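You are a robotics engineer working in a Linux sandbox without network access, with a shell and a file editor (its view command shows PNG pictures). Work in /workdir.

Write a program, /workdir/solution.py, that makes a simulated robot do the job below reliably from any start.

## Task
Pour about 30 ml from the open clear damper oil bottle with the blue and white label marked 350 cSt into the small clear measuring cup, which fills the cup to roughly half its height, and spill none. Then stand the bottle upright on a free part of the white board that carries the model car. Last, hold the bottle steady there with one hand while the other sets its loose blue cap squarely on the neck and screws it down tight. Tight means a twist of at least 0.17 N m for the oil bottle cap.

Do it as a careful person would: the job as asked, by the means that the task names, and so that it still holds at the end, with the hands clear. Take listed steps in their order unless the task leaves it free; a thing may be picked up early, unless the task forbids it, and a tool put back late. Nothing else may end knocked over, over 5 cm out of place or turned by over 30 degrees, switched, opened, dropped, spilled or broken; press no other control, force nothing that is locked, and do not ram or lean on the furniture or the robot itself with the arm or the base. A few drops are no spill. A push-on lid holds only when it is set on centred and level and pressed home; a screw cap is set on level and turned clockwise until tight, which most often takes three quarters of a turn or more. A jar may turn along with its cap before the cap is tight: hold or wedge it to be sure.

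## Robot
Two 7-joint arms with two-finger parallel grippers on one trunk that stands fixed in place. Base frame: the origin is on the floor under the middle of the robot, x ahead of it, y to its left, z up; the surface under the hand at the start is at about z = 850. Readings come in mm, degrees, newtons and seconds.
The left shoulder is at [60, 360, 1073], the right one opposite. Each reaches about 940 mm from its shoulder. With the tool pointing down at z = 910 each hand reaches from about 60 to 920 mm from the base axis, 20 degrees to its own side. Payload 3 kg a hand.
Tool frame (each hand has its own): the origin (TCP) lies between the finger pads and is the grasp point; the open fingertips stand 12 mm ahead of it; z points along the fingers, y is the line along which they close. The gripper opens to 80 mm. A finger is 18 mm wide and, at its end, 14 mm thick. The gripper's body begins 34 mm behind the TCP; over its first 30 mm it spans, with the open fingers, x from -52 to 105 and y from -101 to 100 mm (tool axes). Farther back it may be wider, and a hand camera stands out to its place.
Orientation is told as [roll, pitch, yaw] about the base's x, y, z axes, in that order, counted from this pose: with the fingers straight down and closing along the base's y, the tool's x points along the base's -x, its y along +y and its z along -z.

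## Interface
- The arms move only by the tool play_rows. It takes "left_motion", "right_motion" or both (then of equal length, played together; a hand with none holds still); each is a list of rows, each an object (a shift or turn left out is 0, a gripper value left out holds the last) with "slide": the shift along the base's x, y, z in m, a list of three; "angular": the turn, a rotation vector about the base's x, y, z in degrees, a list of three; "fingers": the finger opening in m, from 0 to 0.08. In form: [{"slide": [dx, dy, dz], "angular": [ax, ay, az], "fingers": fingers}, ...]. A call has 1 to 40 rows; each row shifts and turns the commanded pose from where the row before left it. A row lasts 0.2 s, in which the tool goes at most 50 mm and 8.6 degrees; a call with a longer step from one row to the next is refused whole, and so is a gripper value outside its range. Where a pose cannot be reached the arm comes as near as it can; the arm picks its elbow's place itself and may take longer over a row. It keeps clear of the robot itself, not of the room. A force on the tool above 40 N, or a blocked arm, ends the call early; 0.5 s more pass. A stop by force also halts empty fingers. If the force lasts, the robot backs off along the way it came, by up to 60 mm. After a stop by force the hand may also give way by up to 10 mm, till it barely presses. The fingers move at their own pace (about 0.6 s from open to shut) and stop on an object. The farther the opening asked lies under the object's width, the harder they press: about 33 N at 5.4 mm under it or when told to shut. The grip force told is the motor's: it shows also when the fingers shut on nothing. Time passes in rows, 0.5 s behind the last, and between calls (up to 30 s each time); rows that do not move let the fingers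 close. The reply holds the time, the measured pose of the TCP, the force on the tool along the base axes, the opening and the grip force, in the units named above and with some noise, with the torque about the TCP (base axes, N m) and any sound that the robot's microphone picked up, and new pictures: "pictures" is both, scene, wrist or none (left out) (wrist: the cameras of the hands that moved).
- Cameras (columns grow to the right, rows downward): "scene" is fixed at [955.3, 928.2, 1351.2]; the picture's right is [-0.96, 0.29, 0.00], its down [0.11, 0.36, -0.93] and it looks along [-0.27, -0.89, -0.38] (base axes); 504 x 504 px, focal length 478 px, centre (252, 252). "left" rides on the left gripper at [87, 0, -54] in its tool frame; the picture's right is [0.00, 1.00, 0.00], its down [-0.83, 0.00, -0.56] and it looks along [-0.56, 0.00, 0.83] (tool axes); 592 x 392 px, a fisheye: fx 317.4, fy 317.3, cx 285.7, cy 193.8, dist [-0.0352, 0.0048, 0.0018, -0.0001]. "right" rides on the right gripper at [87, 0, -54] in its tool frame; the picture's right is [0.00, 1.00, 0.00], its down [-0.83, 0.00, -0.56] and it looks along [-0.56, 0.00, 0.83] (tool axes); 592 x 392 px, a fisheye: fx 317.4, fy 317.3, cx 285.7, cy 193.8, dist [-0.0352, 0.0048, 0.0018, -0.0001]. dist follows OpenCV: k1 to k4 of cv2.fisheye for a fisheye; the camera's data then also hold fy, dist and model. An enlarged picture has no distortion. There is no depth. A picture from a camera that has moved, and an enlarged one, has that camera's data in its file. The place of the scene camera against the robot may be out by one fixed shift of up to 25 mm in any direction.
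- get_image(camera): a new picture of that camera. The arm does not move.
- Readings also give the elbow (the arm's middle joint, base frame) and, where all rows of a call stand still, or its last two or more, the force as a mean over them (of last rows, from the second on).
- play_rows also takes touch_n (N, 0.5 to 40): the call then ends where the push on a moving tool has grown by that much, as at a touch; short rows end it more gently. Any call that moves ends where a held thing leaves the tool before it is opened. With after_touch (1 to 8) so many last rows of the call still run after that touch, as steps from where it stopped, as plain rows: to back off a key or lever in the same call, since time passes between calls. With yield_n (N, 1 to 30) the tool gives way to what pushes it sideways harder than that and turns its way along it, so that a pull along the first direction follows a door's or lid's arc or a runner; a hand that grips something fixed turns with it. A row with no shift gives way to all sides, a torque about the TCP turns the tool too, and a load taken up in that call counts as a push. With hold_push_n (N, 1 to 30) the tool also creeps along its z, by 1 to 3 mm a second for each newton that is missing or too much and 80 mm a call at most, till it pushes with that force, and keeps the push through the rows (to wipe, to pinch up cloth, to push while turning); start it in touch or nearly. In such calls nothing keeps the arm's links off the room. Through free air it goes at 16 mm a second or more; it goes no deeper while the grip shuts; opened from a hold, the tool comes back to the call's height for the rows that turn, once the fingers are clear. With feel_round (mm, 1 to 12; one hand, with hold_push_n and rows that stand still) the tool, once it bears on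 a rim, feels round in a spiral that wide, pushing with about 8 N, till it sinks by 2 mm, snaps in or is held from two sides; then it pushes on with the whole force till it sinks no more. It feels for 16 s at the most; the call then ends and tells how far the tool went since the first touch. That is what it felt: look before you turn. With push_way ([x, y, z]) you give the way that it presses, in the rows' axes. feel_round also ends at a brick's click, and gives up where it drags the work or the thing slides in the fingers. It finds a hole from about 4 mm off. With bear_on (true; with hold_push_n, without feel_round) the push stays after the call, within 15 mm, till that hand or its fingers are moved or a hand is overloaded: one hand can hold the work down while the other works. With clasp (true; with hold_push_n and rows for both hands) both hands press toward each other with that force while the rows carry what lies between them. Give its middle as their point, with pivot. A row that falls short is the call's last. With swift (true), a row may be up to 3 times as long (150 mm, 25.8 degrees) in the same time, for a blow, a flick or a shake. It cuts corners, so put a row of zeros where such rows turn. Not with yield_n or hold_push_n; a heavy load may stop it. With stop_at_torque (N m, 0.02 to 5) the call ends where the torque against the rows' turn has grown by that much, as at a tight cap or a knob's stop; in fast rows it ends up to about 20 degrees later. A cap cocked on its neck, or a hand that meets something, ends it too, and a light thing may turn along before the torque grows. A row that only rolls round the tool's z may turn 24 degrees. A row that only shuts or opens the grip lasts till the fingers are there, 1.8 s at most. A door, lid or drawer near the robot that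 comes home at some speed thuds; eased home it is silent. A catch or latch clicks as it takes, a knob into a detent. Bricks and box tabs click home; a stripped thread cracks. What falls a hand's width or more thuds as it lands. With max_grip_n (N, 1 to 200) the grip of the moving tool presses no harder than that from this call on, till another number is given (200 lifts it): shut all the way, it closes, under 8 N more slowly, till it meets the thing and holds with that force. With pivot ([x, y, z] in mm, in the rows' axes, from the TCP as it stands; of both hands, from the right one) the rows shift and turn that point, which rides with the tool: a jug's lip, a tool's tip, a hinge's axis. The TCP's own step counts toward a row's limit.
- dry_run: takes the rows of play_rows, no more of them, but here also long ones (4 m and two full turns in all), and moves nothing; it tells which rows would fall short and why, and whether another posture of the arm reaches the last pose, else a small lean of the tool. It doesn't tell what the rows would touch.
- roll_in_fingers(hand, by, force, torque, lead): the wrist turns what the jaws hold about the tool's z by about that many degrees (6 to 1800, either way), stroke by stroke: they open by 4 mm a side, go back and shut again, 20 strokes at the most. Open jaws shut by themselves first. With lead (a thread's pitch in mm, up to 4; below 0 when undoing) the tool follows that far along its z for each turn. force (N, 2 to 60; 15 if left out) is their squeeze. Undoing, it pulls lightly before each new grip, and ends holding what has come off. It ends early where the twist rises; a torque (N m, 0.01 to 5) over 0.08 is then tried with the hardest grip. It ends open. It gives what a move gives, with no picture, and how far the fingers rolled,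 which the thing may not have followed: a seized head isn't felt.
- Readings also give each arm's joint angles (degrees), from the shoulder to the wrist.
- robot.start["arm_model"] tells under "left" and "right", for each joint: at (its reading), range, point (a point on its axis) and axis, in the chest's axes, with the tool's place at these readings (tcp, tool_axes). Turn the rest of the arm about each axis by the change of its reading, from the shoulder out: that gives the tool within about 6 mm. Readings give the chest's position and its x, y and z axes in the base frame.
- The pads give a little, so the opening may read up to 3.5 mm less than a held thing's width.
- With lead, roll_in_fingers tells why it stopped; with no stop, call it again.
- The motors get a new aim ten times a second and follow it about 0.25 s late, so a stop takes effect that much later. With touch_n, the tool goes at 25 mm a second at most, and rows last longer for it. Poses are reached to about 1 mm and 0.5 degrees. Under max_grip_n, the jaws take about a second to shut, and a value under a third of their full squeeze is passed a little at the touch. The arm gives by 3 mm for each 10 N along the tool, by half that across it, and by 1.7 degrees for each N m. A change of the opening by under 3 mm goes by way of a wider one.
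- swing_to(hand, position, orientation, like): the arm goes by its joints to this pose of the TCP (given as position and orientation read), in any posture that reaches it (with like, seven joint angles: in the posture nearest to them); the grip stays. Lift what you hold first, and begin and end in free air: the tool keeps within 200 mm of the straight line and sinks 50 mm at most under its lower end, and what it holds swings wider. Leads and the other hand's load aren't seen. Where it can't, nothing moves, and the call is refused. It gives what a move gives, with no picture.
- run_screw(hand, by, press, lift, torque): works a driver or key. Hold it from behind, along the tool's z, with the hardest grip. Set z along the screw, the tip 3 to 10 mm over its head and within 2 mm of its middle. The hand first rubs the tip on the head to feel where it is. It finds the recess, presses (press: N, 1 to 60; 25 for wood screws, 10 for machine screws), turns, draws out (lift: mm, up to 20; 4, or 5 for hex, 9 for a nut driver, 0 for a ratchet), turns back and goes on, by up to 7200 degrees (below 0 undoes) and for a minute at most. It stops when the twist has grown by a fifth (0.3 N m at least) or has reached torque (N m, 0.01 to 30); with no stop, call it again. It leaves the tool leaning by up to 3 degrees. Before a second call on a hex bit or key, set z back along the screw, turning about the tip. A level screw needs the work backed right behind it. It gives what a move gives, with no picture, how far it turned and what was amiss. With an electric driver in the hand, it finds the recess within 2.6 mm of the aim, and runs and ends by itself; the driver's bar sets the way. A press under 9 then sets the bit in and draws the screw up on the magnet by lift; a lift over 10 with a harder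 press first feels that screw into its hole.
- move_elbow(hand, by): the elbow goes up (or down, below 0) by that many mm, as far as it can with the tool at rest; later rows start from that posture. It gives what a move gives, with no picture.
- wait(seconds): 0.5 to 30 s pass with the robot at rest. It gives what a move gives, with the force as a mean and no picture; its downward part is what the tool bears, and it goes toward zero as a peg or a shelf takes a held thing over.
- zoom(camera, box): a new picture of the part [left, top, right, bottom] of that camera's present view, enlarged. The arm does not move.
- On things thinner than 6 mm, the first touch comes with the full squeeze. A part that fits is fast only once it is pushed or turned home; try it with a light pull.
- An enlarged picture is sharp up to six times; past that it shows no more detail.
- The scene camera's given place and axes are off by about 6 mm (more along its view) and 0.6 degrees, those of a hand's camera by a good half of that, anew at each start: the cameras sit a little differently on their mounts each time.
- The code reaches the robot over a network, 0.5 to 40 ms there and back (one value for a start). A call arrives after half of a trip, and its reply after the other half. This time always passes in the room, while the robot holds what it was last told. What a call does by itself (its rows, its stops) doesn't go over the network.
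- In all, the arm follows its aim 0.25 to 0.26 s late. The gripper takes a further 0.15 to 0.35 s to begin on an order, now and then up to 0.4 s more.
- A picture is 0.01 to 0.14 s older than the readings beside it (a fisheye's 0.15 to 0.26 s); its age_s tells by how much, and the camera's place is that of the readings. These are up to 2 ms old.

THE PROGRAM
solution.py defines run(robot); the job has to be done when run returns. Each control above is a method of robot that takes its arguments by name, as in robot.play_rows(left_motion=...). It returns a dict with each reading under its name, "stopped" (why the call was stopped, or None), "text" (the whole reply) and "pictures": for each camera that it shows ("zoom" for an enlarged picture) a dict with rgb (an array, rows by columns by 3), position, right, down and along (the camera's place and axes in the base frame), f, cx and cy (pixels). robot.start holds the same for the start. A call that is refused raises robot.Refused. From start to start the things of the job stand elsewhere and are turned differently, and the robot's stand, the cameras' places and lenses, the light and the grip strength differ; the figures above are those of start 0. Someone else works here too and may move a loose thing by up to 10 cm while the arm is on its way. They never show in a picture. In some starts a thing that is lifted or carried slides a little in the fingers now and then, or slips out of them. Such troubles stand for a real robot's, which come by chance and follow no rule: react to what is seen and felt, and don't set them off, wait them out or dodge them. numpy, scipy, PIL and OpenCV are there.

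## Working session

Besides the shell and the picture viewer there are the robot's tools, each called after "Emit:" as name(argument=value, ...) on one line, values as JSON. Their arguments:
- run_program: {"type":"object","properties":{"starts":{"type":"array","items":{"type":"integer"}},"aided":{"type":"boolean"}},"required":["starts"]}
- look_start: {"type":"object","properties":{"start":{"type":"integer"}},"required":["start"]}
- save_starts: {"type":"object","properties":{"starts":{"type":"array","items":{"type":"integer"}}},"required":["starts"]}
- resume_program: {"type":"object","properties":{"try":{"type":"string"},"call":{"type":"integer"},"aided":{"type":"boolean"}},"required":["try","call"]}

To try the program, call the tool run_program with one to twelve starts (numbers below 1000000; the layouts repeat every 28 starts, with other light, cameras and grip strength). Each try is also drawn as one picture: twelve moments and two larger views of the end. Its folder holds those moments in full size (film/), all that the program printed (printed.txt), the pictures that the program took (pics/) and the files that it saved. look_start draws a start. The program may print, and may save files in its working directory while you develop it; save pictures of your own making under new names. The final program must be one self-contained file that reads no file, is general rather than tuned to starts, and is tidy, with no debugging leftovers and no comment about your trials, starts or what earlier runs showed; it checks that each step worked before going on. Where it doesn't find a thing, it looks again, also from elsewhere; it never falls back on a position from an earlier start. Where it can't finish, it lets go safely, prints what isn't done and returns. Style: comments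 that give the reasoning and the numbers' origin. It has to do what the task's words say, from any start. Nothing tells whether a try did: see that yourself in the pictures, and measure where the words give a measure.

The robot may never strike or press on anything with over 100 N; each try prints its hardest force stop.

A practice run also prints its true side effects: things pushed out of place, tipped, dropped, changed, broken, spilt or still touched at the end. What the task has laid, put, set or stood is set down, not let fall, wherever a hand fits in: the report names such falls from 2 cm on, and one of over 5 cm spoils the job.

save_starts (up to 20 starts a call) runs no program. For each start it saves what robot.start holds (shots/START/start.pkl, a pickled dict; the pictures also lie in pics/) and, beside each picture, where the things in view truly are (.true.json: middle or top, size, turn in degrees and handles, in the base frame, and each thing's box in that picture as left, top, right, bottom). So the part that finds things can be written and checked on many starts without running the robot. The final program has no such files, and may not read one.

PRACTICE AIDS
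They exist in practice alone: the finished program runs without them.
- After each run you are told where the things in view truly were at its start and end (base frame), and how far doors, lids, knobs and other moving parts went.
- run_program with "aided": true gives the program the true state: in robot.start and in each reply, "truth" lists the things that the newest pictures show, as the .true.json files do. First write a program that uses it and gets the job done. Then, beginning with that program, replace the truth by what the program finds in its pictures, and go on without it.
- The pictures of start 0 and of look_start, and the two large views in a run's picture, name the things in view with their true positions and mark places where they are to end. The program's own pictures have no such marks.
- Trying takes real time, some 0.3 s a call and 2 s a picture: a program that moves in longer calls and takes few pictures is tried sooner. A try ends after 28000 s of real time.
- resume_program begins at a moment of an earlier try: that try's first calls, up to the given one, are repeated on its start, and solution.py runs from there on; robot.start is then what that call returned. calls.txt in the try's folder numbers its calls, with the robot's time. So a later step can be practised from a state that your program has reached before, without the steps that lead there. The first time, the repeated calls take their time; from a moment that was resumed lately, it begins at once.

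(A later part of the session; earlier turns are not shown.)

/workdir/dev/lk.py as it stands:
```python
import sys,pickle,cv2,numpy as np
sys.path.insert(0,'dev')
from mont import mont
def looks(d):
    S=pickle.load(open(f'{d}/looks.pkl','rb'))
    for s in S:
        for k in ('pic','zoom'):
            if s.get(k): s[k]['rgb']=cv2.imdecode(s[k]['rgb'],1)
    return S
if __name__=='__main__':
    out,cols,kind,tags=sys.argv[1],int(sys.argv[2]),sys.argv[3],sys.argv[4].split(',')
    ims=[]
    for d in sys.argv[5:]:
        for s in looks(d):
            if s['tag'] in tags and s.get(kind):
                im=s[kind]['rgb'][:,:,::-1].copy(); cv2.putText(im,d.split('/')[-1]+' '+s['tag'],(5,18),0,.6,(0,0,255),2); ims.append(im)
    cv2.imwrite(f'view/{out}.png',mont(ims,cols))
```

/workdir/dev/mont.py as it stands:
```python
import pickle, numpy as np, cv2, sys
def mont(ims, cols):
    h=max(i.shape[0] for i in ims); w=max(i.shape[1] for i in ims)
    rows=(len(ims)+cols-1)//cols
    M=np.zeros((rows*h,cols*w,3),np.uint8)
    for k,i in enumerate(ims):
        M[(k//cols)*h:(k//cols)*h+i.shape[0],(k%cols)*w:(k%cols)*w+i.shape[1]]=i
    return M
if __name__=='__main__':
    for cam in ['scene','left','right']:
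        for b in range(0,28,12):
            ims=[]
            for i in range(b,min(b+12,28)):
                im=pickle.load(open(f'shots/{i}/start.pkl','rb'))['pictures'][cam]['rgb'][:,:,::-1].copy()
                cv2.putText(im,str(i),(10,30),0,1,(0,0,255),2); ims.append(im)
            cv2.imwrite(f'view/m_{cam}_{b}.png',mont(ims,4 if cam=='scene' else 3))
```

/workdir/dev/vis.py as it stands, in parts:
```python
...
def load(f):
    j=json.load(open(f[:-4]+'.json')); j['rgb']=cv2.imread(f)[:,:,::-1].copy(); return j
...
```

Emit:
run_program(starts=[3,4,5,6,8,9,10,11,12,13,14,15], aided=true)

```text
start 3: the program ran to its end; ended at 152 s after 133 calls; force stops 0; side effects: none; picture: runs/016_start3/film.png
truly, at the start (base frame, mm): damper oil bottle middle [542.0, 214.0, 905.0], turned 13.0 degrees; measuring cup middle [640.0, 337.0, 882.0], turned 9.0 degrees; set-up board middle [858.0, 50.0, 860.0], turned -90.0 degrees; wheel hub middle [699.0, 4.0, 904.0], turned to 0.0 degrees (shut 0.0, open 360.0); oil bottle cap middle [630.0, -170.0, 861.0], turned -90.0 degrees; rear axle middle [699.0, 42.0, 904.0], turned to 0.0 degrees (shut 0.0, open 360.0); spur gear middle [710.0, -254.0, 859.0], turned -90.0 degrees; parts tray middle [710.0, -280.0, 863.0], turned -90.0 degrees; plus battery lead middle [803.0, 78.0, 914.0]; model car chassis middle [823.0, 50.0, 918.0], turned -90.0 degrees; battery pack middle [700.0, 470.0, 862.0], turned -83.0 degrees; spur gear middle [710.0, -304.0, 859.0], turned -90.0 degrees; car stand middle [790.0, 56.0, 877.0], turned -90.0 degrees
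truly, at the end (base frame, mm): damper oil bottle middle [680.0, -66.0, 922.0], turned -30.0 degrees; measuring cup middle [640.0, 337.0, 882.0], turned 9.0 degrees; set-up board middle [858.0, 50.0, 860.0], turned -90.0 degrees; oil bottle cap middle [680.0, -66.0, 973.0], turned 76.0 degrees; wheel hub middle [699.0, 4.0, 904.0], turned to 0.0 degrees (shut 0.0, open 360.0); pinion gear middle [721.0, 17.0, 907.0], turned to -0.0 degrees (shut 0.0, open 360.0); rear axle middle [699.0, 42.0, 904.0], turned to 0.0 degrees (shut 0.0, open 360.0); spur gear middle [710.0, -254.0, 859.0], turned -90.0 degrees; parts tray middle [710.0, -280.0, 863.0], turned -90.0 degrees; model car chassis middle [823.0, 50.0, 918.0], turned -90.0 degrees; plus battery lead middle [803.0, 78.0, 914.0]; minus battery lead middle [801.0, 69.0, 903.0]; car stand middle [790.0, 56.0, 877.0], turned -90.0 degrees; minus battery plug middle [779.0, 80.0, 891.0], turned -127.0 degrees; spur gear middle [710.0, -304.0, 859.0], turned -90.0 degrees; tie rod middle [884.0, 33.0, 914.0], turned to -0.0 degrees (shut -15.0, open 15.0)
truly, parts that move: wheel hub turns from 0 (shut) to 360 (open) degrees: 0 at the start, 0 to 0 on the way, 0 at the end; rear axle turns from 0 (shut) to 360 (open) degrees: 0 at the start, 0 to 0 on the way, 0 at the end; transmitter power switch slides from 0 (shut) to 10 (open) mm: 0 at the start, 0 to 0 on the way, 0 at the end; transmitter steering wheel turns from 0 (shut) to 35 (open) degrees: 0 at the start, 0 to 0 on the way, 0 at the end; lap timer reset key slides from 0 (shut) to 1 (open) mm: -0 at the start, -0 to -0 on the way, -0 at the end; pinion gear turns from 0 (shut) to 360 (open) degrees: -0 at the start, -0 to -0 on the way, -0 at the end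; tie rod turns from -15 (shut) to 15 (open) degrees: 0 at the start, 0 to 0 on the way, -0 at the end; car power switch slides from 0 (shut) to 4 (open) mm: 0 at the start, 0 to 0 on the way, 0 at the end

start 4: the program ran to its end; ended at 157 s after 133 calls; force stops 0; side effects: none; picture: runs/016_start4/film.png
truly, at the start (base frame, mm): damper oil bottle middle [514.0, 74.0, 905.0], turned 38.0 degrees; measuring cup middle [663.0, 309.0, 882.0], turned 99.0 degrees; set-up board middle [858.0, 100.0, 860.0], turned -90.0 degrees; oil bottle cap middle [630.0, -120.0, 861.0], turned -90.0 degrees; spur gear middle [710.0, -204.0, 859.0], turned -90.0 degrees; parts tray middle [710.0, -230.0, 863.0], turned -90.0 degrees; spur gear middle [710.0, -254.0, 859.0], turned -90.0 degrees; wheel hub middle [699.0, 54.0, 904.0], turned to 0.0 degrees (shut 0.0, open 360.0); pinion gear middle [721.0, 67.0, 907.0], turned to -0.0 degrees (shut 0.0, open 360.0); rear axle middle [699.0, 92.0, 904.0], turned to 0.0 degrees (shut 0.0, open 360.0); nut driver middle [906.0, -165.0, 862.0], turned 65.0 degrees; hex driver middle [865.0, -326.0, 938.0], turned -90.0 degrees; dusting brush middle [688.0, -394.0, 858.0], turned -20.0 degrees; model car chassis middle [823.0, 100.0, 918.0], turned -90.0 degrees; plus battery lead middle [803.0, 128.0, 914.0]; hex driver middle [865.0, -362.0, 938.0], turned -90.0 degrees
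truly, at the end (base frame, mm): damper oil bottle middle [684.0, -15.0, 922.0], turned 29.0 degrees; measuring cup middle [663.0, 309.0, 882.0], turned 99.0 degrees; set-up board middle [858.0, 100.0, 860.0], turned -90.0 degrees; oil bottle cap middle [684.0, -15.0, 973.0], turned 64.0 degrees; wheel hub middle [699.0, 54.0, 904.0], turned to 0.0 degrees (shut 0.0, open 360.0); pinion gear middle [721.0, 67.0, 907.0], turned to -0.0 degrees (shut 0.0, open 360.0); rear axle middle [699.0, 92.0, 904.0], turned to 0.0 degrees (shut 0.0, open 360.0); spur gear middle [710.0, -204.0, 859.0], turned -90.0 degrees; parts tray middle [710.0, -230.0, 863.0], turned -90.0 degrees; car stand middle [790.0, 106.0, 877.0], turned -90.0 degrees; model car chassis middle [823.0, 100.0, 918.0], turned -90.0 degrees; plus battery lead middle [803.0, 128.0, 914.0]; minus battery lead middle [801.0, 119.0, 903.0]; spur gear middle [710.0, -254.0, 859.0], turned -90.0 degrees; tie rod middle [884.0, 83.0, 914.0], turned to -0.0 degrees (shut -15.0, open 15.0); stub axle middle [891.0, 42.0, 900.0], turned to -0.0 degrees (shut 0.0, open 360.0)
truly, parts that move: wheel hub turns from 0 (shut) to 360 (open) degrees: 0 at the start, 0 to 0 on the way, 0 at the end; pinion gear turns from 0 (shut) to 360 (open) degrees: -0 at the start, -0 to -0 on the way, -0 at the end; rear axle turns from 0 (shut) to 360 (open) degrees: 0 at the start, 0 to 0 on the way, 0 at the end; tie rod turns from -15 (shut) to 15 (open) degrees: 0 at the start, 0 to 0 on the way, -0 at the end; tie rod turns from -15 (shut) to 15 (open) degrees: 0 at the start, 0 to 0 on the way, 0 at the end; tie rod turns from -15 (shut) to 15 (open) degrees: -0 at the start, -0 to -0 on the way, -0 at the end; car power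 switch slides from 0 (shut) to 4 (open) mm: 0 at the start, 0 to 0 on the way, 0 at the end; stub axle turns from 0 (shut) to 360 (open) degrees: -0 at the start, -0 to -0 on the way, -0 at the end

start 5: the program ran to its end; ended at 153 s after 133 calls; force stops 0; side effects: none; picture: runs/016_start5/film.png
truly, at the start (base frame, mm): damper oil bottle middle [404.0, 42.0, 905.0], turned 163.0 degrees; measuring cup middle [641.0, 339.0, 882.0], turned 56.0 degrees; set-up board middle [858.0, 50.0, 860.0], turned -90.0 degrees; oil bottle cap middle [630.0, -170.0, 861.0], turned -90.0 degrees; wheel hub middle [699.0, 4.0, 904.0], turned to 0.0 degrees (shut 0.0, open 360.0); pinion gear middle [721.0, 17.0, 907.0], turned to -0.0 degrees (shut 0.0, open 360.0); spur gear middle [710.0, -254.0, 859.0], turned -90.0 degrees; rear axle middle [699.0, 42.0, 904.0], turned to 0.0 degrees (shut 0.0, open 360.0); parts tray middle [710.0, -280.0, 863.0], turned -90.0 degrees; spur gear middle [710.0, -304.0, 859.0], turned -90.0 degrees; battery pack middle [700.0, 470.0, 862.0], turned -83.0 degrees; model car chassis middle [823.0, 50.0, 918.0], turned -90.0 degrees; plus battery lead middle [803.0, 78.0, 914.0]; nut driver middle [906.0, -216.0, 862.0], turned 65.0 degrees; car stand middle [790.0, 56.0, 877.0], turned -90.0 degrees; tie rod middle [884.0, 33.0, 914.0], turned to -0.0 degrees (shut -15.0, open 15.0)
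truly, at the end (base frame, mm): damper oil bottle middle [680.0, -66.0, 922.0], turned 148.0 degrees; measuring cup middle [641.0, 339.0, 882.0], turned 56.0 degrees; set-up board middle [858.0, 50.0, 860.0], turned -90.0 degrees; oil bottle cap middle [680.0, -66.0, 973.0], turned 63.0 degrees; wheel hub middle [699.0, 4.0, 904.0], turned to 0.0 degrees (shut 0.0, open 360.0); pinion gear middle [721.0, 17.0, 907.0], turned to -0.0 degrees (shut 0.0, open 360.0); rear axle middle [699.0, 42.0, 904.0], turned to 0.0 degrees (shut 0.0, open 360.0); spur gear middle [710.0, -254.0, 859.0], turned -90.0 degrees; plus battery plug middle [772.0, 85.0, 913.0], turned -69.0 degrees; parts tray middle [710.0, -280.0, 863.0], turned -90.0 degrees; model car chassis middle [823.0, 50.0, 918.0], turned -90.0 degrees; plus battery lead middle [803.0, 78.0, 914.0]; minus battery lead middle [801.0, 69.0, 903.0]; car stand middle [790.0, 56.0, 877.0], turned -90.0 degrees; spur gear middle [710.0, -304.0, 859.0], turned -90.0 degrees; tie rod middle [884.0, 33.0, 914.0], turned to -0.0 degrees (shut -15.0, open 15.0)
truly, parts that move: wheel hub turns from 0 (shut) to 360 (open) degrees: 0 at the start, 0 to 0 on the way, 0 at the end; pinion gear turns from 0 (shut) to 360 (open) degrees: -0 at the start, -0 to -0 on the way, -0 at the end; rear axle turns from 0 (shut) to 360 (open) degrees: 0 at the start, 0 to 0 on the way, 0 at the end; tie rod turns from -15 (shut) to 15 (open) degrees: -0 at the start, -0 to -0 on the way, -0 at the end; transmitter power switch slides from 0 (shut) to 10 (open) mm: 0 at the start, 0 to 0 on the way, 0 at the end; stub axle turns from 0 (shut) to 360 (open) degrees: -0 at the start, -0 to -0 on the way, -0 at the end; tie rod turns from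 -15 (shut) to 15 (open) degrees: -0 at the start, -0 to -0 on the way, -0 at the end; tie rod turns from -15 (shut) to 15 (open) degrees: 0 at the start, 0 to 0 on the way, 0 at the end

start 6: the program ran to its end; ended at 162 s after 133 calls; force stops 0; side effects: none; picture: runs/016_start6/film.png
truly, at the start (base frame, mm): damper oil bottle middle [425.0, -14.0, 905.0], turned 62.0 degrees; measuring cup middle [574.0, 459.0, 882.0], turned 155.0 degrees; set-up board middle [808.0, 100.0, 860.0], turned -90.0 degrees; cleaning swab middle [715.0, 352.0, 855.0], turned -22.0 degrees; oil bottle cap middle [580.0, -120.0, 861.0], turned -90.0 degrees; battery pack middle [650.0, 520.0, 862.0], turned -83.0 degrees; battery pack middle [718.0, 475.0, 862.0], turned -86.0 degrees; rear axle middle [649.0, 92.0, 904.0], turned to 0.0 degrees (shut 0.0, open 360.0); wheel hub middle [649.0, 54.0, 904.0], turned to 0.0 degrees (shut 0.0, open 360.0); plus battery lead middle [753.0, 128.0, 914.0]; transmitter power switch middle [855.0, 588.0, 1043.0], slid to 0.0 (shut 0.0, open 10.0); gear grease lid middle [792.0, 206.0, 884.0], turned -87.0 degrees; minus battery lead middle [751.0, 119.0, 903.0]; jar holder middle [792.0, 206.0, 879.0], turned -108.0 degrees; battery pack middle [785.0, 470.0, 862.0], turned -93.0 degrees; gear grease jar middle [792.0, 206.0, 877.0], turned -87.0 degrees
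truly, at the end (base frame, mm): damper oil bottle middle [630.0, -15.0, 922.0], turned 56.0 degrees; measuring cup middle [574.0, 459.0, 882.0], turned 155.0 degrees; set-up board middle [808.0, 100.0, 860.0], turned -90.0 degrees; oil bottle cap middle [630.0, -15.0, 973.0], turned 64.0 degrees; wheel hub middle [649.0, 54.0, 904.0], turned to 0.0 degrees (shut 0.0, open 360.0); pinion gear middle [671.0, 67.0, 907.0], turned to -0.0 degrees (shut 0.0, open 360.0); rear axle middle [649.0, 92.0, 904.0], turned to 0.0 degrees (shut 0.0, open 360.0); spur gear middle [660.0, -204.0, 859.0], turned -90.0 degrees; plus battery plug middle [722.0, 135.0, 913.0], turned -69.0 degrees; parts tray middle [660.0, -230.0, 863.0], turned -90.0 degrees; model car chassis middle [773.0, 100.0, 918.0], turned -90.0 degrees; plus battery lead middle [753.0, 128.0, 914.0]; car stand middle [740.0, 106.0, 877.0], turned -90.0 degrees; minus battery lead middle [751.0, 119.0, 903.0]; spur gear middle [660.0, -254.0, 859.0], turned -90.0 degrees; tie rod middle [834.0, 83.0, 914.0], turned to -0.0 degrees (shut -15.0, open 15.0)
truly, parts that move: rear axle turns from 0 (shut) to 360 (open) degrees: 0 at the start, 0 to 0 on the way, 0 at the end; wheel hub turns from 0 (shut) to 360 (open) degrees: 0 at the start, 0 to 0 on the way, 0 at the end; transmitter power switch slides from 0 (shut) to 10 (open) mm: 0 at the start, 0 to 0 on the way, 0 at the end; tie rod turns from -15 (shut) to 15 (open) degrees: 0 at the start, 0 to 0 on the way, -0 at the end; pinion gear turns from 0 (shut) to 360 (open) degrees: -0 at the start, -0 to -0 on the way, -0 at the end; lap timer reset key slides from 0 (shut) to 1 (open) mm: -0 at the start, -0 to -0 on the way, -0 at the end; lap timer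 start key slides from 0 (shut) to 1 (open) mm: -0 at the start, -0 to -0 on the way, -0 at the end; transmitter steering wheel turns from 0 (shut) to 35 (open) degrees: 0 at the start, 0 to 0 on the way, 0 at the end

start 8: the program ran to its end; ended at 153 s after 133 calls; force stops 0; side effects: none; picture: runs/016_start8/film.png
truly, at the start (base frame, mm): damper oil bottle middle [417.0, 188.0, 905.0], turned 70.0 degrees; measuring cup middle [660.0, 360.0, 882.0], turned -102.0 degrees; set-up board middle [858.0, 50.0, 860.0], turned -90.0 degrees; wheel hub middle [699.0, 4.0, 904.0], turned to 0.0 degrees (shut 0.0, open 360.0); pinion gear middle [721.0, 17.0, 907.0], turned to -0.0 degrees (shut 0.0, open 360.0); oil bottle cap middle [630.0, -170.0, 861.0], turned -90.0 degrees; rear axle middle [699.0, 42.0, 904.0], turned to 0.0 degrees (shut 0.0, open 360.0); spur gear middle [710.0, -254.0, 859.0], turned -90.0 degrees; parts tray middle [710.0, -280.0, 863.0], turned -90.0 degrees; model car chassis middle [823.0, 50.0, 918.0], turned -90.0 degrees; plus battery lead middle [803.0, 78.0, 914.0]; spur gear middle [710.0, -304.0, 859.0], turned -90.0 degrees; car stand middle [790.0, 56.0, 877.0], turned -90.0 degrees; tie rod middle [884.0, 33.0, 914.0], turned to -0.0 degrees (shut -15.0, open 15.0); tie rod middle [868.0, 71.0, 916.0], turned to 0.0 degrees (shut -15.0, open 15.0); battery pack middle [700.0, 470.0, 862.0], turned -83.0 degrees
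truly, at the end (base frame, mm): damper oil bottle middle [676.0, -74.0, 922.0], turned 51.0 degrees; measuring cup middle [660.0, 360.0, 882.0], turned -102.0 degrees; set-up board middle [858.0, 50.0, 860.0], turned -90.0 degrees; oil bottle cap middle [676.0, -74.0, 973.0], turned 47.0 degrees; wheel hub middle [699.0, 4.0, 904.0], turned to 0.0 degrees (shut 0.0, open 360.0); pinion gear middle [721.0, 17.0, 907.0], turned to -0.0 degrees (shut 0.0, open 360.0); rear axle middle [699.0, 42.0, 904.0], turned to 0.0 degrees (shut 0.0, open 360.0); spur gear middle [710.0, -254.0, 859.0], turned -90.0 degrees; parts tray middle [710.0, -280.0, 863.0], turned -90.0 degrees; plus battery plug middle [772.0, 85.0, 913.0], turned -69.0 degrees; model car chassis middle [823.0, 50.0, 918.0], turned -90.0 degrees; plus battery lead middle [803.0, 78.0, 914.0]; minus battery lead middle [801.0, 69.0, 903.0]; spur gear middle [710.0, -304.0, 859.0], turned -90.0 degrees; car stand middle [790.0, 56.0, 877.0], turned -90.0 degrees; minus battery plug middle [779.0, 80.0, 891.0], turned -127.0 degrees
truly, parts that move: wheel hub turns from 0 (shut) to 360 (open) degrees: 0 at the start, 0 to 0 on the way, 0 at the end; pinion gear turns from 0 (shut) to 360 (open) degrees: -0 at the start, -0 to -0 on the way, -0 at the end; rear axle turns from 0 (shut) to 360 (open) degrees: 0 at the start, 0 to 0 on the way, 0 at the end; tie rod turns from -15 (shut) to 15 (open) degrees: -0 at the start, -0 to -0 on the way, -0 at the end; tie rod turns from -15 (shut) to 15 (open) degrees: 0 at the start, 0 to 0 on the way, 0 at the end; transmitter power switch slides from 0 (shut) to 10 (open) mm: 0 at the start, 0 to 0 on the way, 0 at the end; transmitter steering wheel turns from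 0 (shut) to 35 (open) degrees: 0 at the start, 0 to 0 on the way, 0 at the end; lap timer reset key slides from 0 (shut) to 1 (open) mm: -0 at the start, -0 to -0 on the way, -0 at the end

start 9: the program ran to its end; ended at 152 s after 133 calls; force stops 0; side effects: none; picture: runs/016_start9/film.png
truly, at the start (base frame, mm): damper oil bottle middle [382.0, 76.0, 905.0], turned -22.0 degrees; measuring cup middle [656.0, 329.0, 882.0], turned -53.0 degrees; set-up board middle [858.0, 100.0, 860.0], turned -90.0 degrees; oil bottle cap middle [630.0, -120.0, 861.0], turned -90.0 degrees; spur gear middle [710.0, -204.0, 859.0], turned -90.0 degrees; parts tray middle [710.0, -230.0, 863.0], turned -90.0 degrees; spur gear middle [710.0, -254.0, 859.0], turned -90.0 degrees; dusting brush middle [688.0, -394.0, 858.0], turned -20.0 degrees; wheel hub middle [699.0, 54.0, 904.0], turned to 0.0 degrees (shut 0.0, open 360.0); rear axle middle [699.0, 92.0, 904.0], turned to 0.0 degrees (shut 0.0, open 360.0); pinion gear middle [721.0, 67.0, 907.0], turned to -0.0 degrees (shut 0.0, open 360.0); hex driver middle [865.0, -326.0, 938.0], turned -90.0 degrees; hex driver middle [865.0, -362.0, 938.0], turned -90.0 degrees; nut driver middle [906.0, -166.0, 862.0], turned 65.0 degrees; plus battery lead middle [803.0, 128.0, 914.0]; cleaning swab middle [765.0, 352.0, 855.0], turned -22.0 degrees
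truly, at the end (base frame, mm): damper oil bottle middle [684.0, -22.0, 922.0], turned -43.0 degrees; measuring cup middle [656.0, 329.0, 882.0], turned -53.0 degrees; set-up board middle [858.0, 100.0, 860.0], turned -90.0 degrees; oil bottle cap middle [684.0, -22.0, 973.0], turned 85.0 degrees; wheel hub middle [699.0, 54.0, 904.0], turned to 0.0 degrees (shut 0.0, open 360.0); pinion gear middle [721.0, 67.0, 907.0], turned to -0.0 degrees (shut 0.0, open 360.0); rear axle middle [699.0, 92.0, 904.0], turned to 0.0 degrees (shut 0.0, open 360.0); spur gear middle [710.0, -204.0, 859.0], turned -90.0 degrees; parts tray middle [710.0, -230.0, 863.0], turned -90.0 degrees; plus battery plug middle [772.0, 135.0, 913.0], turned -69.0 degrees; model car chassis middle [823.0, 100.0, 918.0], turned -90.0 degrees; car stand middle [790.0, 106.0, 877.0], turned -90.0 degrees; plus battery lead middle [803.0, 128.0, 914.0]; minus battery lead middle [801.0, 119.0, 903.0]; spur gear middle [710.0, -254.0, 859.0], turned -90.0 degrees; tie rod middle [885.0, 83.0, 914.0], turned to -0.0 degrees (shut -15.0, open 15.0)
truly, parts that move: wheel hub turns from 0 (shut) to 360 (open) degrees: 0 at the start, 0 to 0 on the way, 0 at the end; rear axle turns from 0 (shut) to 360 (open) degrees: 0 at the start, 0 to 0 on the way, 0 at the end; pinion gear turns from 0 (shut) to 360 (open) degrees: -0 at the start, -0 to -0 on the way, -0 at the end; tie rod turns from -15 (shut) to 15 (open) degrees: 0 at the start, 0 to 0 on the way, -0 at the end; tie rod turns from -15 (shut) to 15 (open) degrees: -0 at the start, -0 to -0 on the way, -0 at the end; tie rod turns from -15 (shut) to 15 (open) degrees: 0 at the start, 0 to 0 on the way, 0 at the end; stub axle turns from 0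 (shut) to 360 (open) degrees: -0 at the start, -0 to -0 on the way, -0 at the end

start 10: the program ran to its end; ended at 153 s after 133 calls; force stops 0; side effects: none; picture: runs/016_start10/film.png
truly, at the start (base frame, mm): damper oil bottle middle [500.0, 257.0, 905.0], turned 53.0 degrees; measuring cup middle [663.0, 388.0, 882.0], turned 114.0 degrees; set-up board middle [858.0, 100.0, 860.0], turned -90.0 degrees; wheel hub middle [699.0, 54.0, 904.0], turned to 0.0 degrees (shut 0.0, open 360.0); oil bottle cap middle [630.0, -120.0, 861.0], turned -90.0 degrees; rear axle middle [699.0, 92.0, 904.0], turned to 0.0 degrees (shut 0.0, open 360.0); battery pack middle [700.0, 520.0, 862.0], turned -83.0 degrees; spur gear middle [710.0, -204.0, 859.0], turned -90.0 degrees; parts tray middle [710.0, -230.0, 863.0], turned -90.0 degrees; plus battery lead middle [803.0, 128.0, 914.0]; model car chassis middle [823.0, 100.0, 918.0], turned -90.0 degrees
truly, at the end (base frame, mm): damper oil bottle middle [680.0, -14.0, 922.0], turned -1.0 degrees; measuring cup middle [663.0, 388.0, 882.0], turned 114.0 degrees; set-up board middle [858.0, 100.0, 860.0], turned -90.0 degrees; oil bottle cap middle [680.0, -14.0, 973.0], turned 81.0 degrees; wheel hub middle [699.0, 54.0, 904.0], turned to 0.0 degrees (shut 0.0, open 360.0); pinion gear middle [721.0, 67.0, 907.0], turned to -0.0 degrees (shut 0.0, open 360.0); rear axle middle [699.0, 92.0, 904.0], turned to 0.0 degrees (shut 0.0, open 360.0); spur gear middle [710.0, -204.0, 859.0], turned -90.0 degrees; plus battery plug middle [772.0, 135.0, 913.0], turned -69.0 degrees; model car chassis middle [823.0, 100.0, 918.0], turned -90.0 degrees; parts tray middle [710.0, -230.0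, 863.0], turned -90.0 degrees; plus battery lead middle [803.0, 128.0, 914.0]; minus battery lead middle [801.0, 119.0, 903.0]; car stand middle [790.0, 106.0, 877.0], turned -90.0 degrees; spur gear middle [710.0, -254.0, 859.0], turned -90.0 degrees; tie rod middle [885.0, 83.0, 914.0], turned to -0.0 degrees (shut -15.0, open 15.0)
truly, parts that move: wheel hub turns from 0 (shut) to 360 (open) degrees: 0 at the start, 0 to 0 on the way, 0 at the end; rear axle turns from 0 (shut) to 360 (open) degrees: 0 at the start, 0 to 0 on the way, 0 at the end; tie rod turns from -15 (shut) to 15 (open) degrees: 0 at the start, 0 to 0 on the way, -0 at the end; pinion gear turns from 0 (shut) to 360 (open) degrees: -0 at the start, -0 to -0 on the way, -0 at the end; car power switch slides from 0 (shut) to 4 (open) mm: 0 at the start, 0 to 0 on the way, 0 at the end; tie rod turns from -15 (shut) to 15 (open) degrees: -0 at the start, -0 to -0 on the way, -0 at the end; tie rod turns from -15 (shut) to 15 (open) degrees: 0 at the start, 0 to 0 on the way, 0 at the end; stub axle turns from 0 (shut) to 360 (open) degrees: -0 at the start, -0 to -0 on the way, -0 at the end

start 11: the program ran to its end; ended at 157 s after 133 calls; force stops 0; side effects: none; picture: runs/016_start11/film.png
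truly, at the start (base frame, mm): damper oil bottle middle [460.0, -14.0, 905.0], turned 57.0 degrees; measuring cup middle [652.0, 371.0, 882.0], turned 6.0 degrees; set-up board middle [858.0, 100.0, 860.0], turned -90.0 degrees; oil bottle cap middle [630.0, -120.0, 861.0], turned -90.0 degrees; rear axle middle [699.0, 92.0, 904.0], turned to 0.0 degrees (shut 0.0, open 360.0); pinion gear middle [721.0, 67.0, 907.0], turned to -0.0 degrees (shut 0.0, open 360.0); wheel hub middle [699.0, 54.0, 904.0], turned to 0.0 degrees (shut 0.0, open 360.0); plus battery lead middle [803.0, 128.0, 914.0]; cleaning swab middle [765.0, 352.0, 855.0], turned -22.0 degrees; minus battery lead middle [801.0, 119.0, 903.0]; spur gear middle [710.0, -204.0, 859.0], turned -90.0 degrees; parts tray middle [710.0, -230.0, 863.0], turned -90.0 degrees; model car chassis middle [823.0, 100.0, 918.0], turned -90.0 degrees; spur gear middle [710.0, -254.0, 859.0], turned -90.0 degrees; gear grease lid middle [842.0, 206.0, 884.0], turned -87.0 degrees; jar holder middle [842.0, 206.0, 879.0], turned -108.0 degrees
truly, at the end (base frame, mm): damper oil bottle middle [684.0, -13.0, 922.0], turned 59.0 degrees; measuring cup middle [652.0, 371.0, 882.0], turned 6.0 degrees; set-up board middle [858.0, 100.0, 860.0], turned -90.0 degrees; oil bottle cap middle [684.0, -13.0, 973.0], turned 63.0 degrees; wheel hub middle [699.0, 54.0, 904.0], turned to 0.0 degrees (shut 0.0, open 360.0); pinion gear middle [721.0, 67.0, 907.0], turned to -0.0 degrees (shut 0.0, open 360.0); rear axle middle [699.0, 92.0, 904.0], turned to 0.0 degrees (shut 0.0, open 360.0); spur gear middle [710.0, -204.0, 859.0], turned -90.0 degrees; model car chassis middle [823.0, 100.0, 918.0], turned -90.0 degrees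; parts tray middle [710.0, -230.0, 863.0], turned -90.0 degrees; plus battery lead middle [803.0, 128.0, 914.0]; minus battery lead middle [801.0, 119.0, 903.0]; car stand middle [790.0, 106.0, 877.0], turned -90.0 degrees; spur gear middle [710.0, -254.0, 859.0], turned -90.0 degrees; tie rod middle [885.0, 83.0, 914.0], turned to -0.0 degrees (shut -15.0, open 15.0); stub axle middle [891.0, 41.0, 900.0], turned to -0.0 degrees (shut 0.0, open 360.0)
truly, parts that move: rear axle turns from 0 (shut) to 360 (open) degrees: 0 at the start, 0 to 0 on the way, 0 at the end; pinion gear turns from 0 (shut) to 360 (open) degrees: -0 at the start, -0 to -0 on the way, -0 at the end; wheel hub turns from 0 (shut) to 360 (open) degrees: 0 at the start, 0 to 0 on the way, 0 at the end; tie rod turns from -15 (shut) to 15 (open) degrees: -0 at the start, -0 to -0 on the way, -0 at the end; tie rod turns from -15 (shut) to 15 (open) degrees: 0 at the start, 0 to 0 on the way, 0 at the end; tie rod turns from -15 (shut) to 15 (open) degrees: -0 at the start, -0 to -0 on the way, -0 at the end; car power switch slides from 0 (shut) to 4 (open) mm: 0 at the start, 0 to 0 on the way, 0 at the end; stub axle turns from 0 (shut) to 360 (open) degrees: -0 at the start, -0 to -0 on the way, -0 at the end

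start 12: the program ran to its end; ended at 158 s after 137 calls; force stops 0; side effects: none; picture: runs/016_start12/film.png
truly, at the start (base frame, mm): damper oil bottle middle [539.0, 137.0, 905.0], turned -53.0 degrees; measuring cup middle [675.0, 265.0, 882.0], turned 117.0 degrees; set-up board middle [908.0, 50.0, 860.0], turned -90.0 degrees; oil bottle cap middle [680.0, -170.0, 861.0], turned -90.0 degrees; wheel hub middle [749.0, 4.0, 904.0], turned to 0.0 degrees (shut 0.0, open 360.0); rear axle middle [749.0, 42.0, 904.0], turned to 0.0 degrees (shut 0.0, open 360.0); battery pack middle [750.0, 470.0, 862.0], turned -83.0 degrees; spur gear middle [760.0, -254.0, 859.0], turned -90.0 degrees; battery pack middle [818.0, 425.0, 862.0], turned -86.0 degrees; parts tray middle [760.0, -280.0, 863.0], turned -90.0 degrees; cleaning swab middle [815.0, 302.0, 855.0], turned -22.0 degrees; spur gear middle [760.0, -304.0, 859.0], turned -90.0 degrees; model car chassis middle [873.0, 50.0, 918.0], turned -90.0 degrees; car stand middle [840.0, 56.0, 877.0], turned -90.0 degrees
truly, at the end (base frame, mm): damper oil bottle middle [733.0, -65.0, 922.0], turned -84.0 degrees; measuring cup middle [675.0, 265.0, 882.0], turned 117.0 degrees; set-up board middle [908.0, 50.0, 860.0], turned -90.0 degrees; oil bottle cap middle [733.0, -65.0, 973.0], turned -20.0 degrees; wheel hub middle [749.0, 4.0, 904.0], turned to 0.0 degrees (shut 0.0, open 360.0); pinion gear middle [771.0, 17.0, 907.0], turned to -0.0 degrees (shut 0.0, open 360.0); rear axle middle [749.0, 42.0, 904.0], turned to 0.0 degrees (shut 0.0, open 360.0); spur gear middle [760.0, -254.0, 859.0], turned -90.0 degrees; parts tray middle [760.0, -280.0, 863.0], turned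 -90.0 degrees; model car chassis middle [873.0, 50.0, 918.0], turned -90.0 degrees; car stand middle [840.0, 56.0, 877.0], turned -90.0 degrees; plus battery lead middle [853.0, 78.0, 914.0]; minus battery lead middle [851.0, 69.0, 903.0]; spur gear middle [760.0, -304.0, 859.0], turned -90.0 degrees; tie rod middle [934.0, 33.0, 914.0], turned to -0.0 degrees (shut -15.0, open 15.0); stub axle middle [941.0, -8.0, 900.0], turned to -0.0 degrees (shut 0.0, open 360.0)
truly, parts that move: wheel hub turns from 0 (shut) to 360 (open) degrees: 0 at the start, 0 to 0 on the way, 0 at the end; rear axle turns from 0 (shut) to 360 (open) degrees: 0 at the start, 0 to 0 on the way, 0 at the end; tie rod turns from -15 (shut) to 15 (open) degrees: 0 at the start, 0 to 0 on the way, -0 at the end; steering knuckle turns from -25 (shut) to 25 (open) degrees: 0 at the start, 0 to 0 on the way, 0 at the end; tie rod turns from -15 (shut) to 15 (open) degrees: 0 at the start, 0 to 0 on the way, 0 at the end; tie rod turns from -15 (shut) to 15 (open) degrees: -0 at the start, -0 to -0 on the way, -0 at the end; pinion gear turns from 0 (shut) to 360 (open) degrees: -0 at the start, -0 to -0 on the way, -0 at the end; stub axle turns from 0 (shut) to 360 (open) degrees: -0 at the start, -0 to -0 on the way, -0 at the end

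start 13: the program ran to its end; ended at 162 s after 133 calls; force stops 0; side effects: none; picture: runs/016_start13/film.png
truly, at the start (base frame, mm): damper oil bottle middle [396.0, -22.0, 905.0], turned 39.0 degrees; measuring cup middle [628.0, 402.0, 882.0], turned -172.0 degrees; set-up board middle [858.0, 50.0, 860.0], turned -90.0 degrees; oil bottle cap middle [630.0, -170.0, 861.0], turned -90.0 degrees; spur gear middle [710.0, -254.0, 859.0], turned -90.0 degrees; parts tray middle [710.0, -280.0, 863.0], turned -90.0 degrees; spur gear middle [710.0, -304.0, 859.0], turned -90.0 degrees; wheel hub middle [699.0, 4.0, 904.0], turned to 0.0 degrees (shut 0.0, open 360.0); rear axle middle [699.0, 42.0, 904.0], turned to 0.0 degrees (shut 0.0, open 360.0); battery pack middle [700.0, 470.0, 862.0], turned -83.0 degrees; cleaning swab middle [765.0, 302.0, 855.0], turned -22.0 degrees; battery pack middle [768.0, 425.0, 862.0], turned -86.0 degrees; dusting brush middle [688.0, -444.0, 858.0], turned -20.0 degrees; plus battery lead middle [803.0, 78.0, 914.0]
truly, at the end (base frame, mm): damper oil bottle middle [680.0, -64.0, 922.0], turned 31.0 degrees; measuring cup middle [628.0, 402.0, 882.0], turned -172.0 degrees; set-up board middle [858.0, 50.0, 860.0], turned -90.0 degrees; oil bottle cap middle [680.0, -64.0, 973.0], turned 55.0 degrees; wheel hub middle [699.0, 4.0, 904.0], turned to 0.0 degrees (shut 0.0, open 360.0); pinion gear middle [721.0, 17.0, 907.0], turned to -0.0 degrees (shut 0.0, open 360.0); rear axle middle [699.0, 42.0, 904.0], turned to 0.0 degrees (shut 0.0, open 360.0); spur gear middle [710.0, -254.0, 859.0], turned -90.0 degrees; parts tray middle [710.0, -280.0, 863.0], turned -90.0 degrees; model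 car chassis middle [823.0, 50.0, 918.0], turned -90.0 degrees; car stand middle [790.0, 56.0, 877.0], turned -90.0 degrees; plus battery lead middle [803.0, 78.0, 914.0]; minus battery lead middle [801.0, 69.0, 903.0]; minus battery plug middle [779.0, 80.0, 891.0], turned -127.0 degrees; spur gear middle [710.0, -304.0, 859.0], turned -90.0 degrees; tie rod middle [884.0, 33.0, 914.0], turned to -0.0 degrees (shut -15.0, open 15.0)
truly, parts that move: wheel hub turns from 0 (shut) to 360 (open) degrees: 0 at the start, 0 to 0 on the way, 0 at the end; rear axle turns from 0 (shut) to 360 (open) degrees: 0 at the start, 0 to 0 on the way, 0 at the end; transmitter power switch slides from 0 (shut) to 10 (open) mm: 0 at the start, 0 to 0 on the way, 0 at the end; transmitter steering wheel turns from 0 (shut) to 35 (open) degrees: 0 at the start, 0 to 0 on the way, 0 at the end; lap timer reset key slides from 0 (shut) to 1 (open) mm: -0 at the start, -0 to -0 on the way, -0 at the end; lap timer start key slides from 0 (shut) to 1 (open) mm: -0 at the start, -0 to -0 on the way, -0 at the end; pinion gear turns from 0 (shut) to 360 (open) degrees: -0 at the start, -0 to -0 on the way, -0 at the end; tie rod turns from -15 (shut) to 15 (open) degrees: -0 at the start, -0 to -0 on the way, -0 at the end

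start 14: the program ran to its end; ended at 159 s after 133 calls; force stops 0; side effects: none; picture: runs/016_start14/film.png
truly, at the start (base frame, mm): damper oil bottle middle [512.0, -207.0, 905.0], turned 132.0 degrees; measuring cup middle [581.0, 384.0, 882.0], turned 3.0 degrees; set-up board middle [808.0, 0.0, 860.0], turned -90.0 degrees; parts tray middle [660.0, -330.0, 863.0], turned -90.0 degrees; spur gear middle [660.0, -354.0, 859.0], turned -90.0 degrees; spur gear middle [660.0, -304.0, 859.0], turned -90.0 degrees; oil bottle cap middle [580.0, -220.0, 861.0], turned -90.0 degrees; dusting brush middle [638.0, -494.0, 858.0], turned -20.0 degrees; hex driver middle [815.0, -426.0, 938.0], turned -90.0 degrees; hex driver middle [815.0, -462.0, 938.0], turned -90.0 degrees; hex driver middle [815.0, -498.0, 938.0], turned -90.0 degrees; rear axle middle [649.0, -8.0, 904.0], turned to 0.0 degrees (shut 0.0, open 360.0); plus battery lead middle [753.0, 28.0, 914.0]; nut driver middle [856.0, -265.0, 862.0], turned 65.0 degrees; wheel hub middle [649.0, -46.0, 904.0], turned to 0.0 degrees (shut 0.0, open 360.0); driver stand middle [815.0, -480.0, 876.0], turned -90.0 degrees
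truly, at the end (base frame, mm): damper oil bottle middle [629.0, -114.0, 922.0], turned 148.0 degrees; measuring cup middle [581.0, 384.0, 882.0], turned 2.0 degrees; set-up board middle [808.0, 0.0, 860.0], turned -90.0 degrees; oil bottle cap middle [629.0, -114.0, 973.0], turned 63.0 degrees; wheel hub middle [649.0, -46.0, 904.0], turned to 0.0 degrees (shut 0.0, open 360.0); pinion gear middle [671.0, -33.0, 907.0], turned to -0.0 degrees (shut 0.0, open 360.0); rear axle middle [649.0, -8.0, 904.0], turned to 0.0 degrees (shut 0.0, open 360.0); spur gear middle [660.0, -304.0, 859.0], turned -90.0 degrees; plus battery plug middle [722.0, 35.0, 913.0], turned -69.0 degrees; model car chassis middle [773.0, 0.0, 918.0], turned -90.0 degrees; plus battery lead middle [753.0, 28.0, 914.0]; parts tray middle [660.0, -330.0, 863.0], turned -90.0 degrees; minus battery lead middle [751.0, 19.0, 903.0]; car stand middle [740.0, 6.0, 877.0], turned -90.0 degrees; minus battery plug middle [729.0, 30.0, 891.0], turned -127.0 degrees; spur gear middle [660.0, -354.0, 859.0], turned -90.0 degrees
truly, parts that move: rear axle turns from 0 (shut) to 360 (open) degrees: 0 at the start, 0 to 0 on the way, 0 at the end; wheel hub turns from 0 (shut) to 360 (open) degrees: 0 at the start, 0 to 0 on the way, 0 at the end; pinion gear turns from 0 (shut) to 360 (open) degrees: -0 at the start, -0 to -0 on the way, -0 at the end; transmitter power switch slides from 0 (shut) to 10 (open) mm: 0 at the start, 0 to 0 on the way, 0 at the end; transmitter steering wheel turns from 0 (shut) to 35 (open) degrees: 0 at the start, 0 to 0 on the way, 0 at the end; lap timer reset key slides from 0 (shut) to 1 (open) mm: -0 at the start, -0 to -0 on the way, -0 at the end; lap timer start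 key slides from 0 (shut) to 1 (open) mm: -0 at the start, -0 to -0 on the way, -0 at the end; tie rod turns from -15 (shut) to 15 (open) degrees: -0 at the start, -0 to -0 on the way, -0 at the end

start 15: the program ran to its end; ended at 155 s after 133 calls; force stops 0; side effects: none; picture: runs/016_start15/film.png
truly, at the start (base frame, mm): damper oil bottle middle [409.0, 122.0, 905.0], turned -123.0 degrees; measuring cup middle [698.0, 354.0, 882.0], turned -47.0 degrees; set-up board middle [908.0, 100.0, 860.0], turned -90.0 degrees; battery pack middle [750.0, 520.0, 862.0], turned -83.0 degrees; cleaning swab middle [815.0, 352.0, 855.0], turned -22.0 degrees; rear axle middle [749.0, 92.0, 904.0], turned to 0.0 degrees (shut 0.0, open 360.0); battery pack middle [818.0, 475.0, 862.0], turned -86.0 degrees; plus battery lead middle [853.0, 128.0, 914.0]; wheel hub middle [749.0, 54.0, 904.0], turned to 0.0 degrees (shut 0.0, open 360.0); minus battery lead middle [851.0, 119.0, 903.0]; gear grease lid middle [892.0, 206.0, 884.0], turned -87.0 degrees; jar holder middle [892.0, 206.0, 879.0], turned -108.0 degrees; gear grease jar middle [892.0, 206.0, 877.0], turned -87.0 degrees; battery pack middle [885.0, 470.0, 862.0], turned -93.0 degrees; model car chassis middle [873.0, 100.0, 918.0], turned -90.0 degrees; car stand middle [840.0, 106.0, 877.0], turned -90.0 degrees
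truly, at the end (base frame, mm): damper oil bottle middle [729.0, -14.0, 922.0], turned -153.0 degrees; measuring cup middle [698.0, 354.0, 882.0], turned -47.0 degrees; set-up board middle [908.0, 100.0, 860.0], turned -90.0 degrees; oil bottle cap middle [729.0, -14.0, 973.0], turned 62.0 degrees; wheel hub middle [749.0, 54.0, 904.0], turned to 0.0 degrees (shut 0.0, open 360.0); pinion gear middle [771.0, 67.0, 907.0], turned to -0.0 degrees (shut 0.0, open 360.0); rear axle middle [749.0, 92.0, 904.0], turned to 0.0 degrees (shut 0.0, open 360.0); spur gear middle [760.0, -204.0, 859.0], turned -90.0 degrees; plus battery plug middle [822.0, 135.0, 913.0], turned -69.0 degrees; model car chassis middle [873.0, 100.0, 918.0], turned -90.0 degrees; parts tray middle [760.0, -230.0, 863.0], turned -90.0 degrees; plus battery lead middle [853.0, 128.0, 914.0]; minus battery lead middle [851.0, 119.0, 903.0]; car stand middle [840.0, 106.0, 877.0], turned -90.0 degrees; spur gear middle [760.0, -254.0, 859.0], turned -90.0 degrees; tie rod middle [934.0, 83.0, 914.0], turned to -0.0 degrees (shut -15.0, open 15.0)
truly, parts that move: rear axle turns from 0 (shut) to 360 (open) degrees: 0 at the start, 0 to 0 on the way, 0 at the end; wheel hub turns from 0 (shut) to 360 (open) degrees: 0 at the start, 0 to 0 on the way, 0 at the end; pinion gear turns from 0 (shut) to 360 (open) degrees: -0 at the start, -0 to -0 on the way, -0 at the end; tie rod turns from -15 (shut) to 15 (open) degrees: 0 at the start, 0 to 0 on the way, -0 at the end; stub axle turns from 0 (shut) to 360 (open) degrees: -0 at the start, -0 to -0 on the way, -0 at the end; tie rod turns from -15 (shut) to 15 (open) degrees: -0 at the start, -0 to -0 on the way, -0 at the end; tie rod turns from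 -15 (shut) to 15 (open) degrees: 0 at the start, 0 to 0 on the way, 0 at the end; steering knuckle turns from -8 (shut) to 95 (open) degrees: 0 at the start, 0 to 0 on the way, 0 at the end
```

```bash
cd /workdir; cat > dev/slips.py <<'EOF'
import sys,glob; sys.path.insert(0,'dev')
import pickle,numpy as np
np.set_printoptions(precision=0,suppress=True)
for d in sorted(glob.glob(sys.argv[1]),key=lambda s:int(s.split('start')[1])):
    S=pickle.load(open(d+'/looks.pkl','rb')); out=[]; last={}; first={}
    tags=[s['tag'] for s in S]
    for i,s in enumerate(S):
        p,R=s['pose']; T=s['truth']
        for k,h,a,z in (('bottle','left','gripped','down'),('cap','right','capgripped','capparked')):
            if s['h']==h and tags.index(a)<=i<=tags.index(z):
                c=R.T@(np.array(T[k]['centre'])-p); t=T[k]['tilt']-(np.degrees(np.arccos(R[2,0])) if k=='bottle' else 0)
                if k not in last or np.abs(c-last[k][0]).max()>1.6 or abs(t-last[k][1])>1.3: out.append(f"{s['tag']}:{k}{c}t{t:.0f}"); last[k]=c,t
            elif k in T and i<tags.index(a):
                c=np.array(T[k]['centre'])
                if np.abs(c-first.setdefault(k,c)).max()>1: out.append(f"MOVED {s['tag']} {k} {c-first[k]}"); first[k]=c
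        c=np.array(T['cup']['centre'])
        if np.abs(c-first.setdefault('cup',c)).max()>1: out.append(f"MOVED {s['tag']} cup {c-first['cup']}"); first['cup']=c
        if s['tag'] in('released','end'):
            c=np.array(T['bottle']['centre'])-S[i-1]['truth']['bottle']['centre']
            if np.abs(c).max()>1: out.append(f"{s['tag']} shift {c}")
        if s['tag'] in('hover','seated'): out.append(f"{s['tag']} {np.array(T['cap']['centre'])-T['bottle']['centre']} t{T['cap']['tilt']},{T['bottle']['tilt']}")
    print(d.split('_')[1],' '.join(out).replace('.',''))
EOF
python dev/slips.py 'runs/016*'; grep -h "reach\|REFUS" runs/016*/log.txt | cut -c1-200; for d in runs/016*; do echo $d $(grep -c "o 36" $d/log.txt) $(grep "torque grew" $d/log.txt | head -1 | cut -c1-200); done
```

```text
start3 gripped:bottle[-7  0  1]t-0 capgripped:cap[0 0 6]t0 overboard:bottle[-9 -0  1]t1 hover [ 0  0 72] t0,0 seated [ 0  1 54] t0,0
start4 gripped:bottle[-7  0 -0]tnan tilt76:bottle[-8 -0  1]t-4 upright:bottle[-8 -0  1]t4 capgripped:cap[-0  0  6]t0 released shift [ 4  1 -1] hover [ 0 -2 73] t0,0 seated [ 0  0 54] t0,0
start5 gripped:bottle[-7  1 -0]t-0 capgripped:cap[0 0 5]t0 hover [ 2 -2 72] t0,0 seated [ 0  0 54] t0,0
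start6 gripped:bottle[-7 -0  0]t-0 capgripped:cap[1 0 5]t0 hover [ 1 -1 72] t0,0 seated [ 0  0 53] t0,0
start8 gripped:bottle[-7 -0  0]t-0 capgripped:cap[0 0 5]t1 released shift [ -4 -10   0] hover [ 0  1 72] t1,0 seated [-1 -1 63] t1,0
start9 gripped:bottle[-7  0 -1]t-0 capgripped:cap[-0  0  5]t0 released shift [ 4 -8  0] hover [-2  1 70] t0,0 seated [ 0  0 53] t0,0
start10 gripped:bottle[-7  0 -0]t-0 lift25:bottle[-32  -2   0]t2 tilt70:bottle[-32  -1  -0]t0 upright:bottle[-32  -1  -0]t3 capgripped:cap[-1  0  6]t1 released shift [-1  2  0] hover [-1 -1 73] t0,0 seated [ 0  0 53] t0,0
start11 gripped:bottle[-8 -0 -0]t-0 upright:bottle[-12   0   1]t4 capgripped:cap[-0  0  5]t1 released shift [ 3  1 -1] hover [-1  1 73] t0,0 seated [ 0  0 53] t0,0
start12 gripped:bottle[-7 -0  1]t-0 capgripped:cap[-0  0  5]t0 hover [ 2  0 73] t0,0 seated [-2  1 63] t0,0 end shift [ 3  0 -1]
start13 gripped:bottle[-7 -0 -1]t-0 capgripped:cap[0 0 5]t0 hover [ 1 -1 72] t0,0 seated [ 0  0 53] t0,0
start14 gripped:bottle[-8  0 -1]t-0 capgripped:cap[ 1 -0  4]t0 hover [ 3  0 74] t0,0 seated [ 0  0 53] t0,0
start15 gripped:bottle[-8 -0 -1]t-0 capgripped:cap[-0  0  5]t0 hover [-1  0 73] t0,0 seated [ 1  0 53] t0,0
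runs/016_start10 3 126 play_rows right t 146.2 [679.2, -13.0, 969.1] [-0.6, 0.0, 8.9] q [29.1, 34.2, 0.3, 84.3, -0.8, 61.7, 20.8] F [-0.1, -0.8, 0.8] T [-0.01, -0.03, 0.0] o 24.6 42.3 STOP stopped in row 10 (right hand)
runs/016_start11 4 126 play_rows right t 150.0 [684.6, -13.1, 971.0] [0.0, 0.0, 34.2] q [23.4, 35.2, 7.3, 82.9, -4.7, 62.3, -2.6] F [0.2, 0.1, -0.1] T [-0.02, -0.01, -0.13] o 24.8 28.2 STOP stopped in row 5 (right hand)
runs/016_start12 0 130 play_rows right t 151.5 [728.4, -63.9, 977.9] [-0.8, -0.4, 33.6] q [28.8, 37.9, -6.5, 77.4, 3.7, 64.4, -11.5] F [0.6, -0.5, 0.1] T [0.08, 0.03, -0.14] o 24.6 37.8 STOP stopped in row 5 (right hand
runs/016_start13 0 126 play_rows right t 155.1 [680.6, -63.3, 973.7] [0.1, 0.2, 34.0] q [18.0, 30.1, 9.1, 90.9, -5.3, 59.7, -5.4] F [0.2, -0.1, 1.0] T [0.02, 0.02, -0.13] o 25.2 36.0 STOP stopped in row 5 (right hand):
runs/016_start14 6 126 play_rows right t 152.2 [628.0, -113.3, 970.6] [-0.3, 0.3, 34.1] q [13.0, 18.7, 11.4, 109.3, -5.0, 52.7, -7.3] F [1.2, -0.7, 0.5] T [0.0, 0.02, -0.05] o 24.9 26.6 STOP stopped in row 5 (right hand
runs/016_start15 2 126 play_rows right t 148.6 [729.3, -14.0, 971.9] [0.2, -0.1, 33.5] q [31.0, 43.8, -5.6, 68.1, 4.4, 68.2, -8.1] F [0.2, 0.0, 0.7] T [0.0, 0.02, -0.16] o 24.7 29.3 STOP stopped in row 5 (right hand): t
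runs/016_start3 4 126 play_rows right t 145.2 [681.8, -65.1, 971.0] [0.1, 0.0, 34.1] q [20.6, 30.0, 5.8, 91.3, -3.3, 58.9, -6.8] F [-0.2, 0.0, 0.5] T [0.01, 0.04, -0.14] o 24.9 23.8 STOP stopped in row 5 (right hand):
runs/016_start4 3 126 play_rows right t 149.9 [682.1, -14.6, 973.4] [-0.1, 0.1, 34.9] q [22.0, 34.5, 9.0, 83.8, -5.8, 62.2, -2.7] F [0.1, 0.3, -0.2] T [0.0, 0.04, -0.09] o 24.6 43.7 STOP stopped in row 5 (right hand):
runs/016_start5 2 126 play_rows right t 146.1 [680.8, -65.0, 971.5] [-0.3, 0.0, 34.4] q [18.6, 29.9, 8.3, 91.5, -5.1, 58.9, -5.9] F [0.1, -0.3, -0.4] T [-0.01, -0.01, -0.14] o 24.7 36.7 STOP stopped in row 5 (right han
runs/016_start6 4 126 play_rows right t 154.8 [632.0, -14.9, 972.5] [0.4, -0.1, 34.1] q [24.6, 26.3, 7.4, 97.0, -3.4, 56.9, -1.0] F [-1.2, 0.6, 0.3] T [0.01, 0.0, -0.08] o 24.6 36.8 STOP stopped in row 5 (right hand):
runs/016_start8 2 126 play_rows right t 146.2 [677.0, -74.1, 971.2] [-0.3, -0.1, 5.6] q [23.5, 28.4, 1.6, 93.7, -1.3, 58.0, 20.1] F [-1.3, -0.1, -0.1] T [0.03, 0.03, -0.11] o 25.1 41.1 STOP stopped in row 11 (right han
runs/016_start9 13 126 play_rows right t 145.6 [684.0, -22.8, 971.0] [0.1, -0.3, 32.7] q [21.2, 34.0, 9.1, 85.1, -5.6, 61.0, -1.3] F [-0.2, 1.1, -0.1] T [-0.03, 0.0, -0.14] o 24.8 41.0 STOP stopped in row 5 (right hand)/workdir/dev/slips.py:11: RuntimeWarning: invalid value encountered in arccos
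  c=R.T@(np.array(T[k]['centre'])-p); t=T[k]['tilt']-(np.degrees(np.arccos(R[2,0])) if k=='bottle' else 0)
```

```bash
cd /workdir; python dev/lk.py a 4 pic survey1,survey2,survey3,tilt50 runs/016_start{4,6,9,12,14}; python dev/lk.py b 5 zoom bottletop0,pre100,cap0,capgripped,hover runs/016_start{4,9,12}
```

```text
(no output)
```

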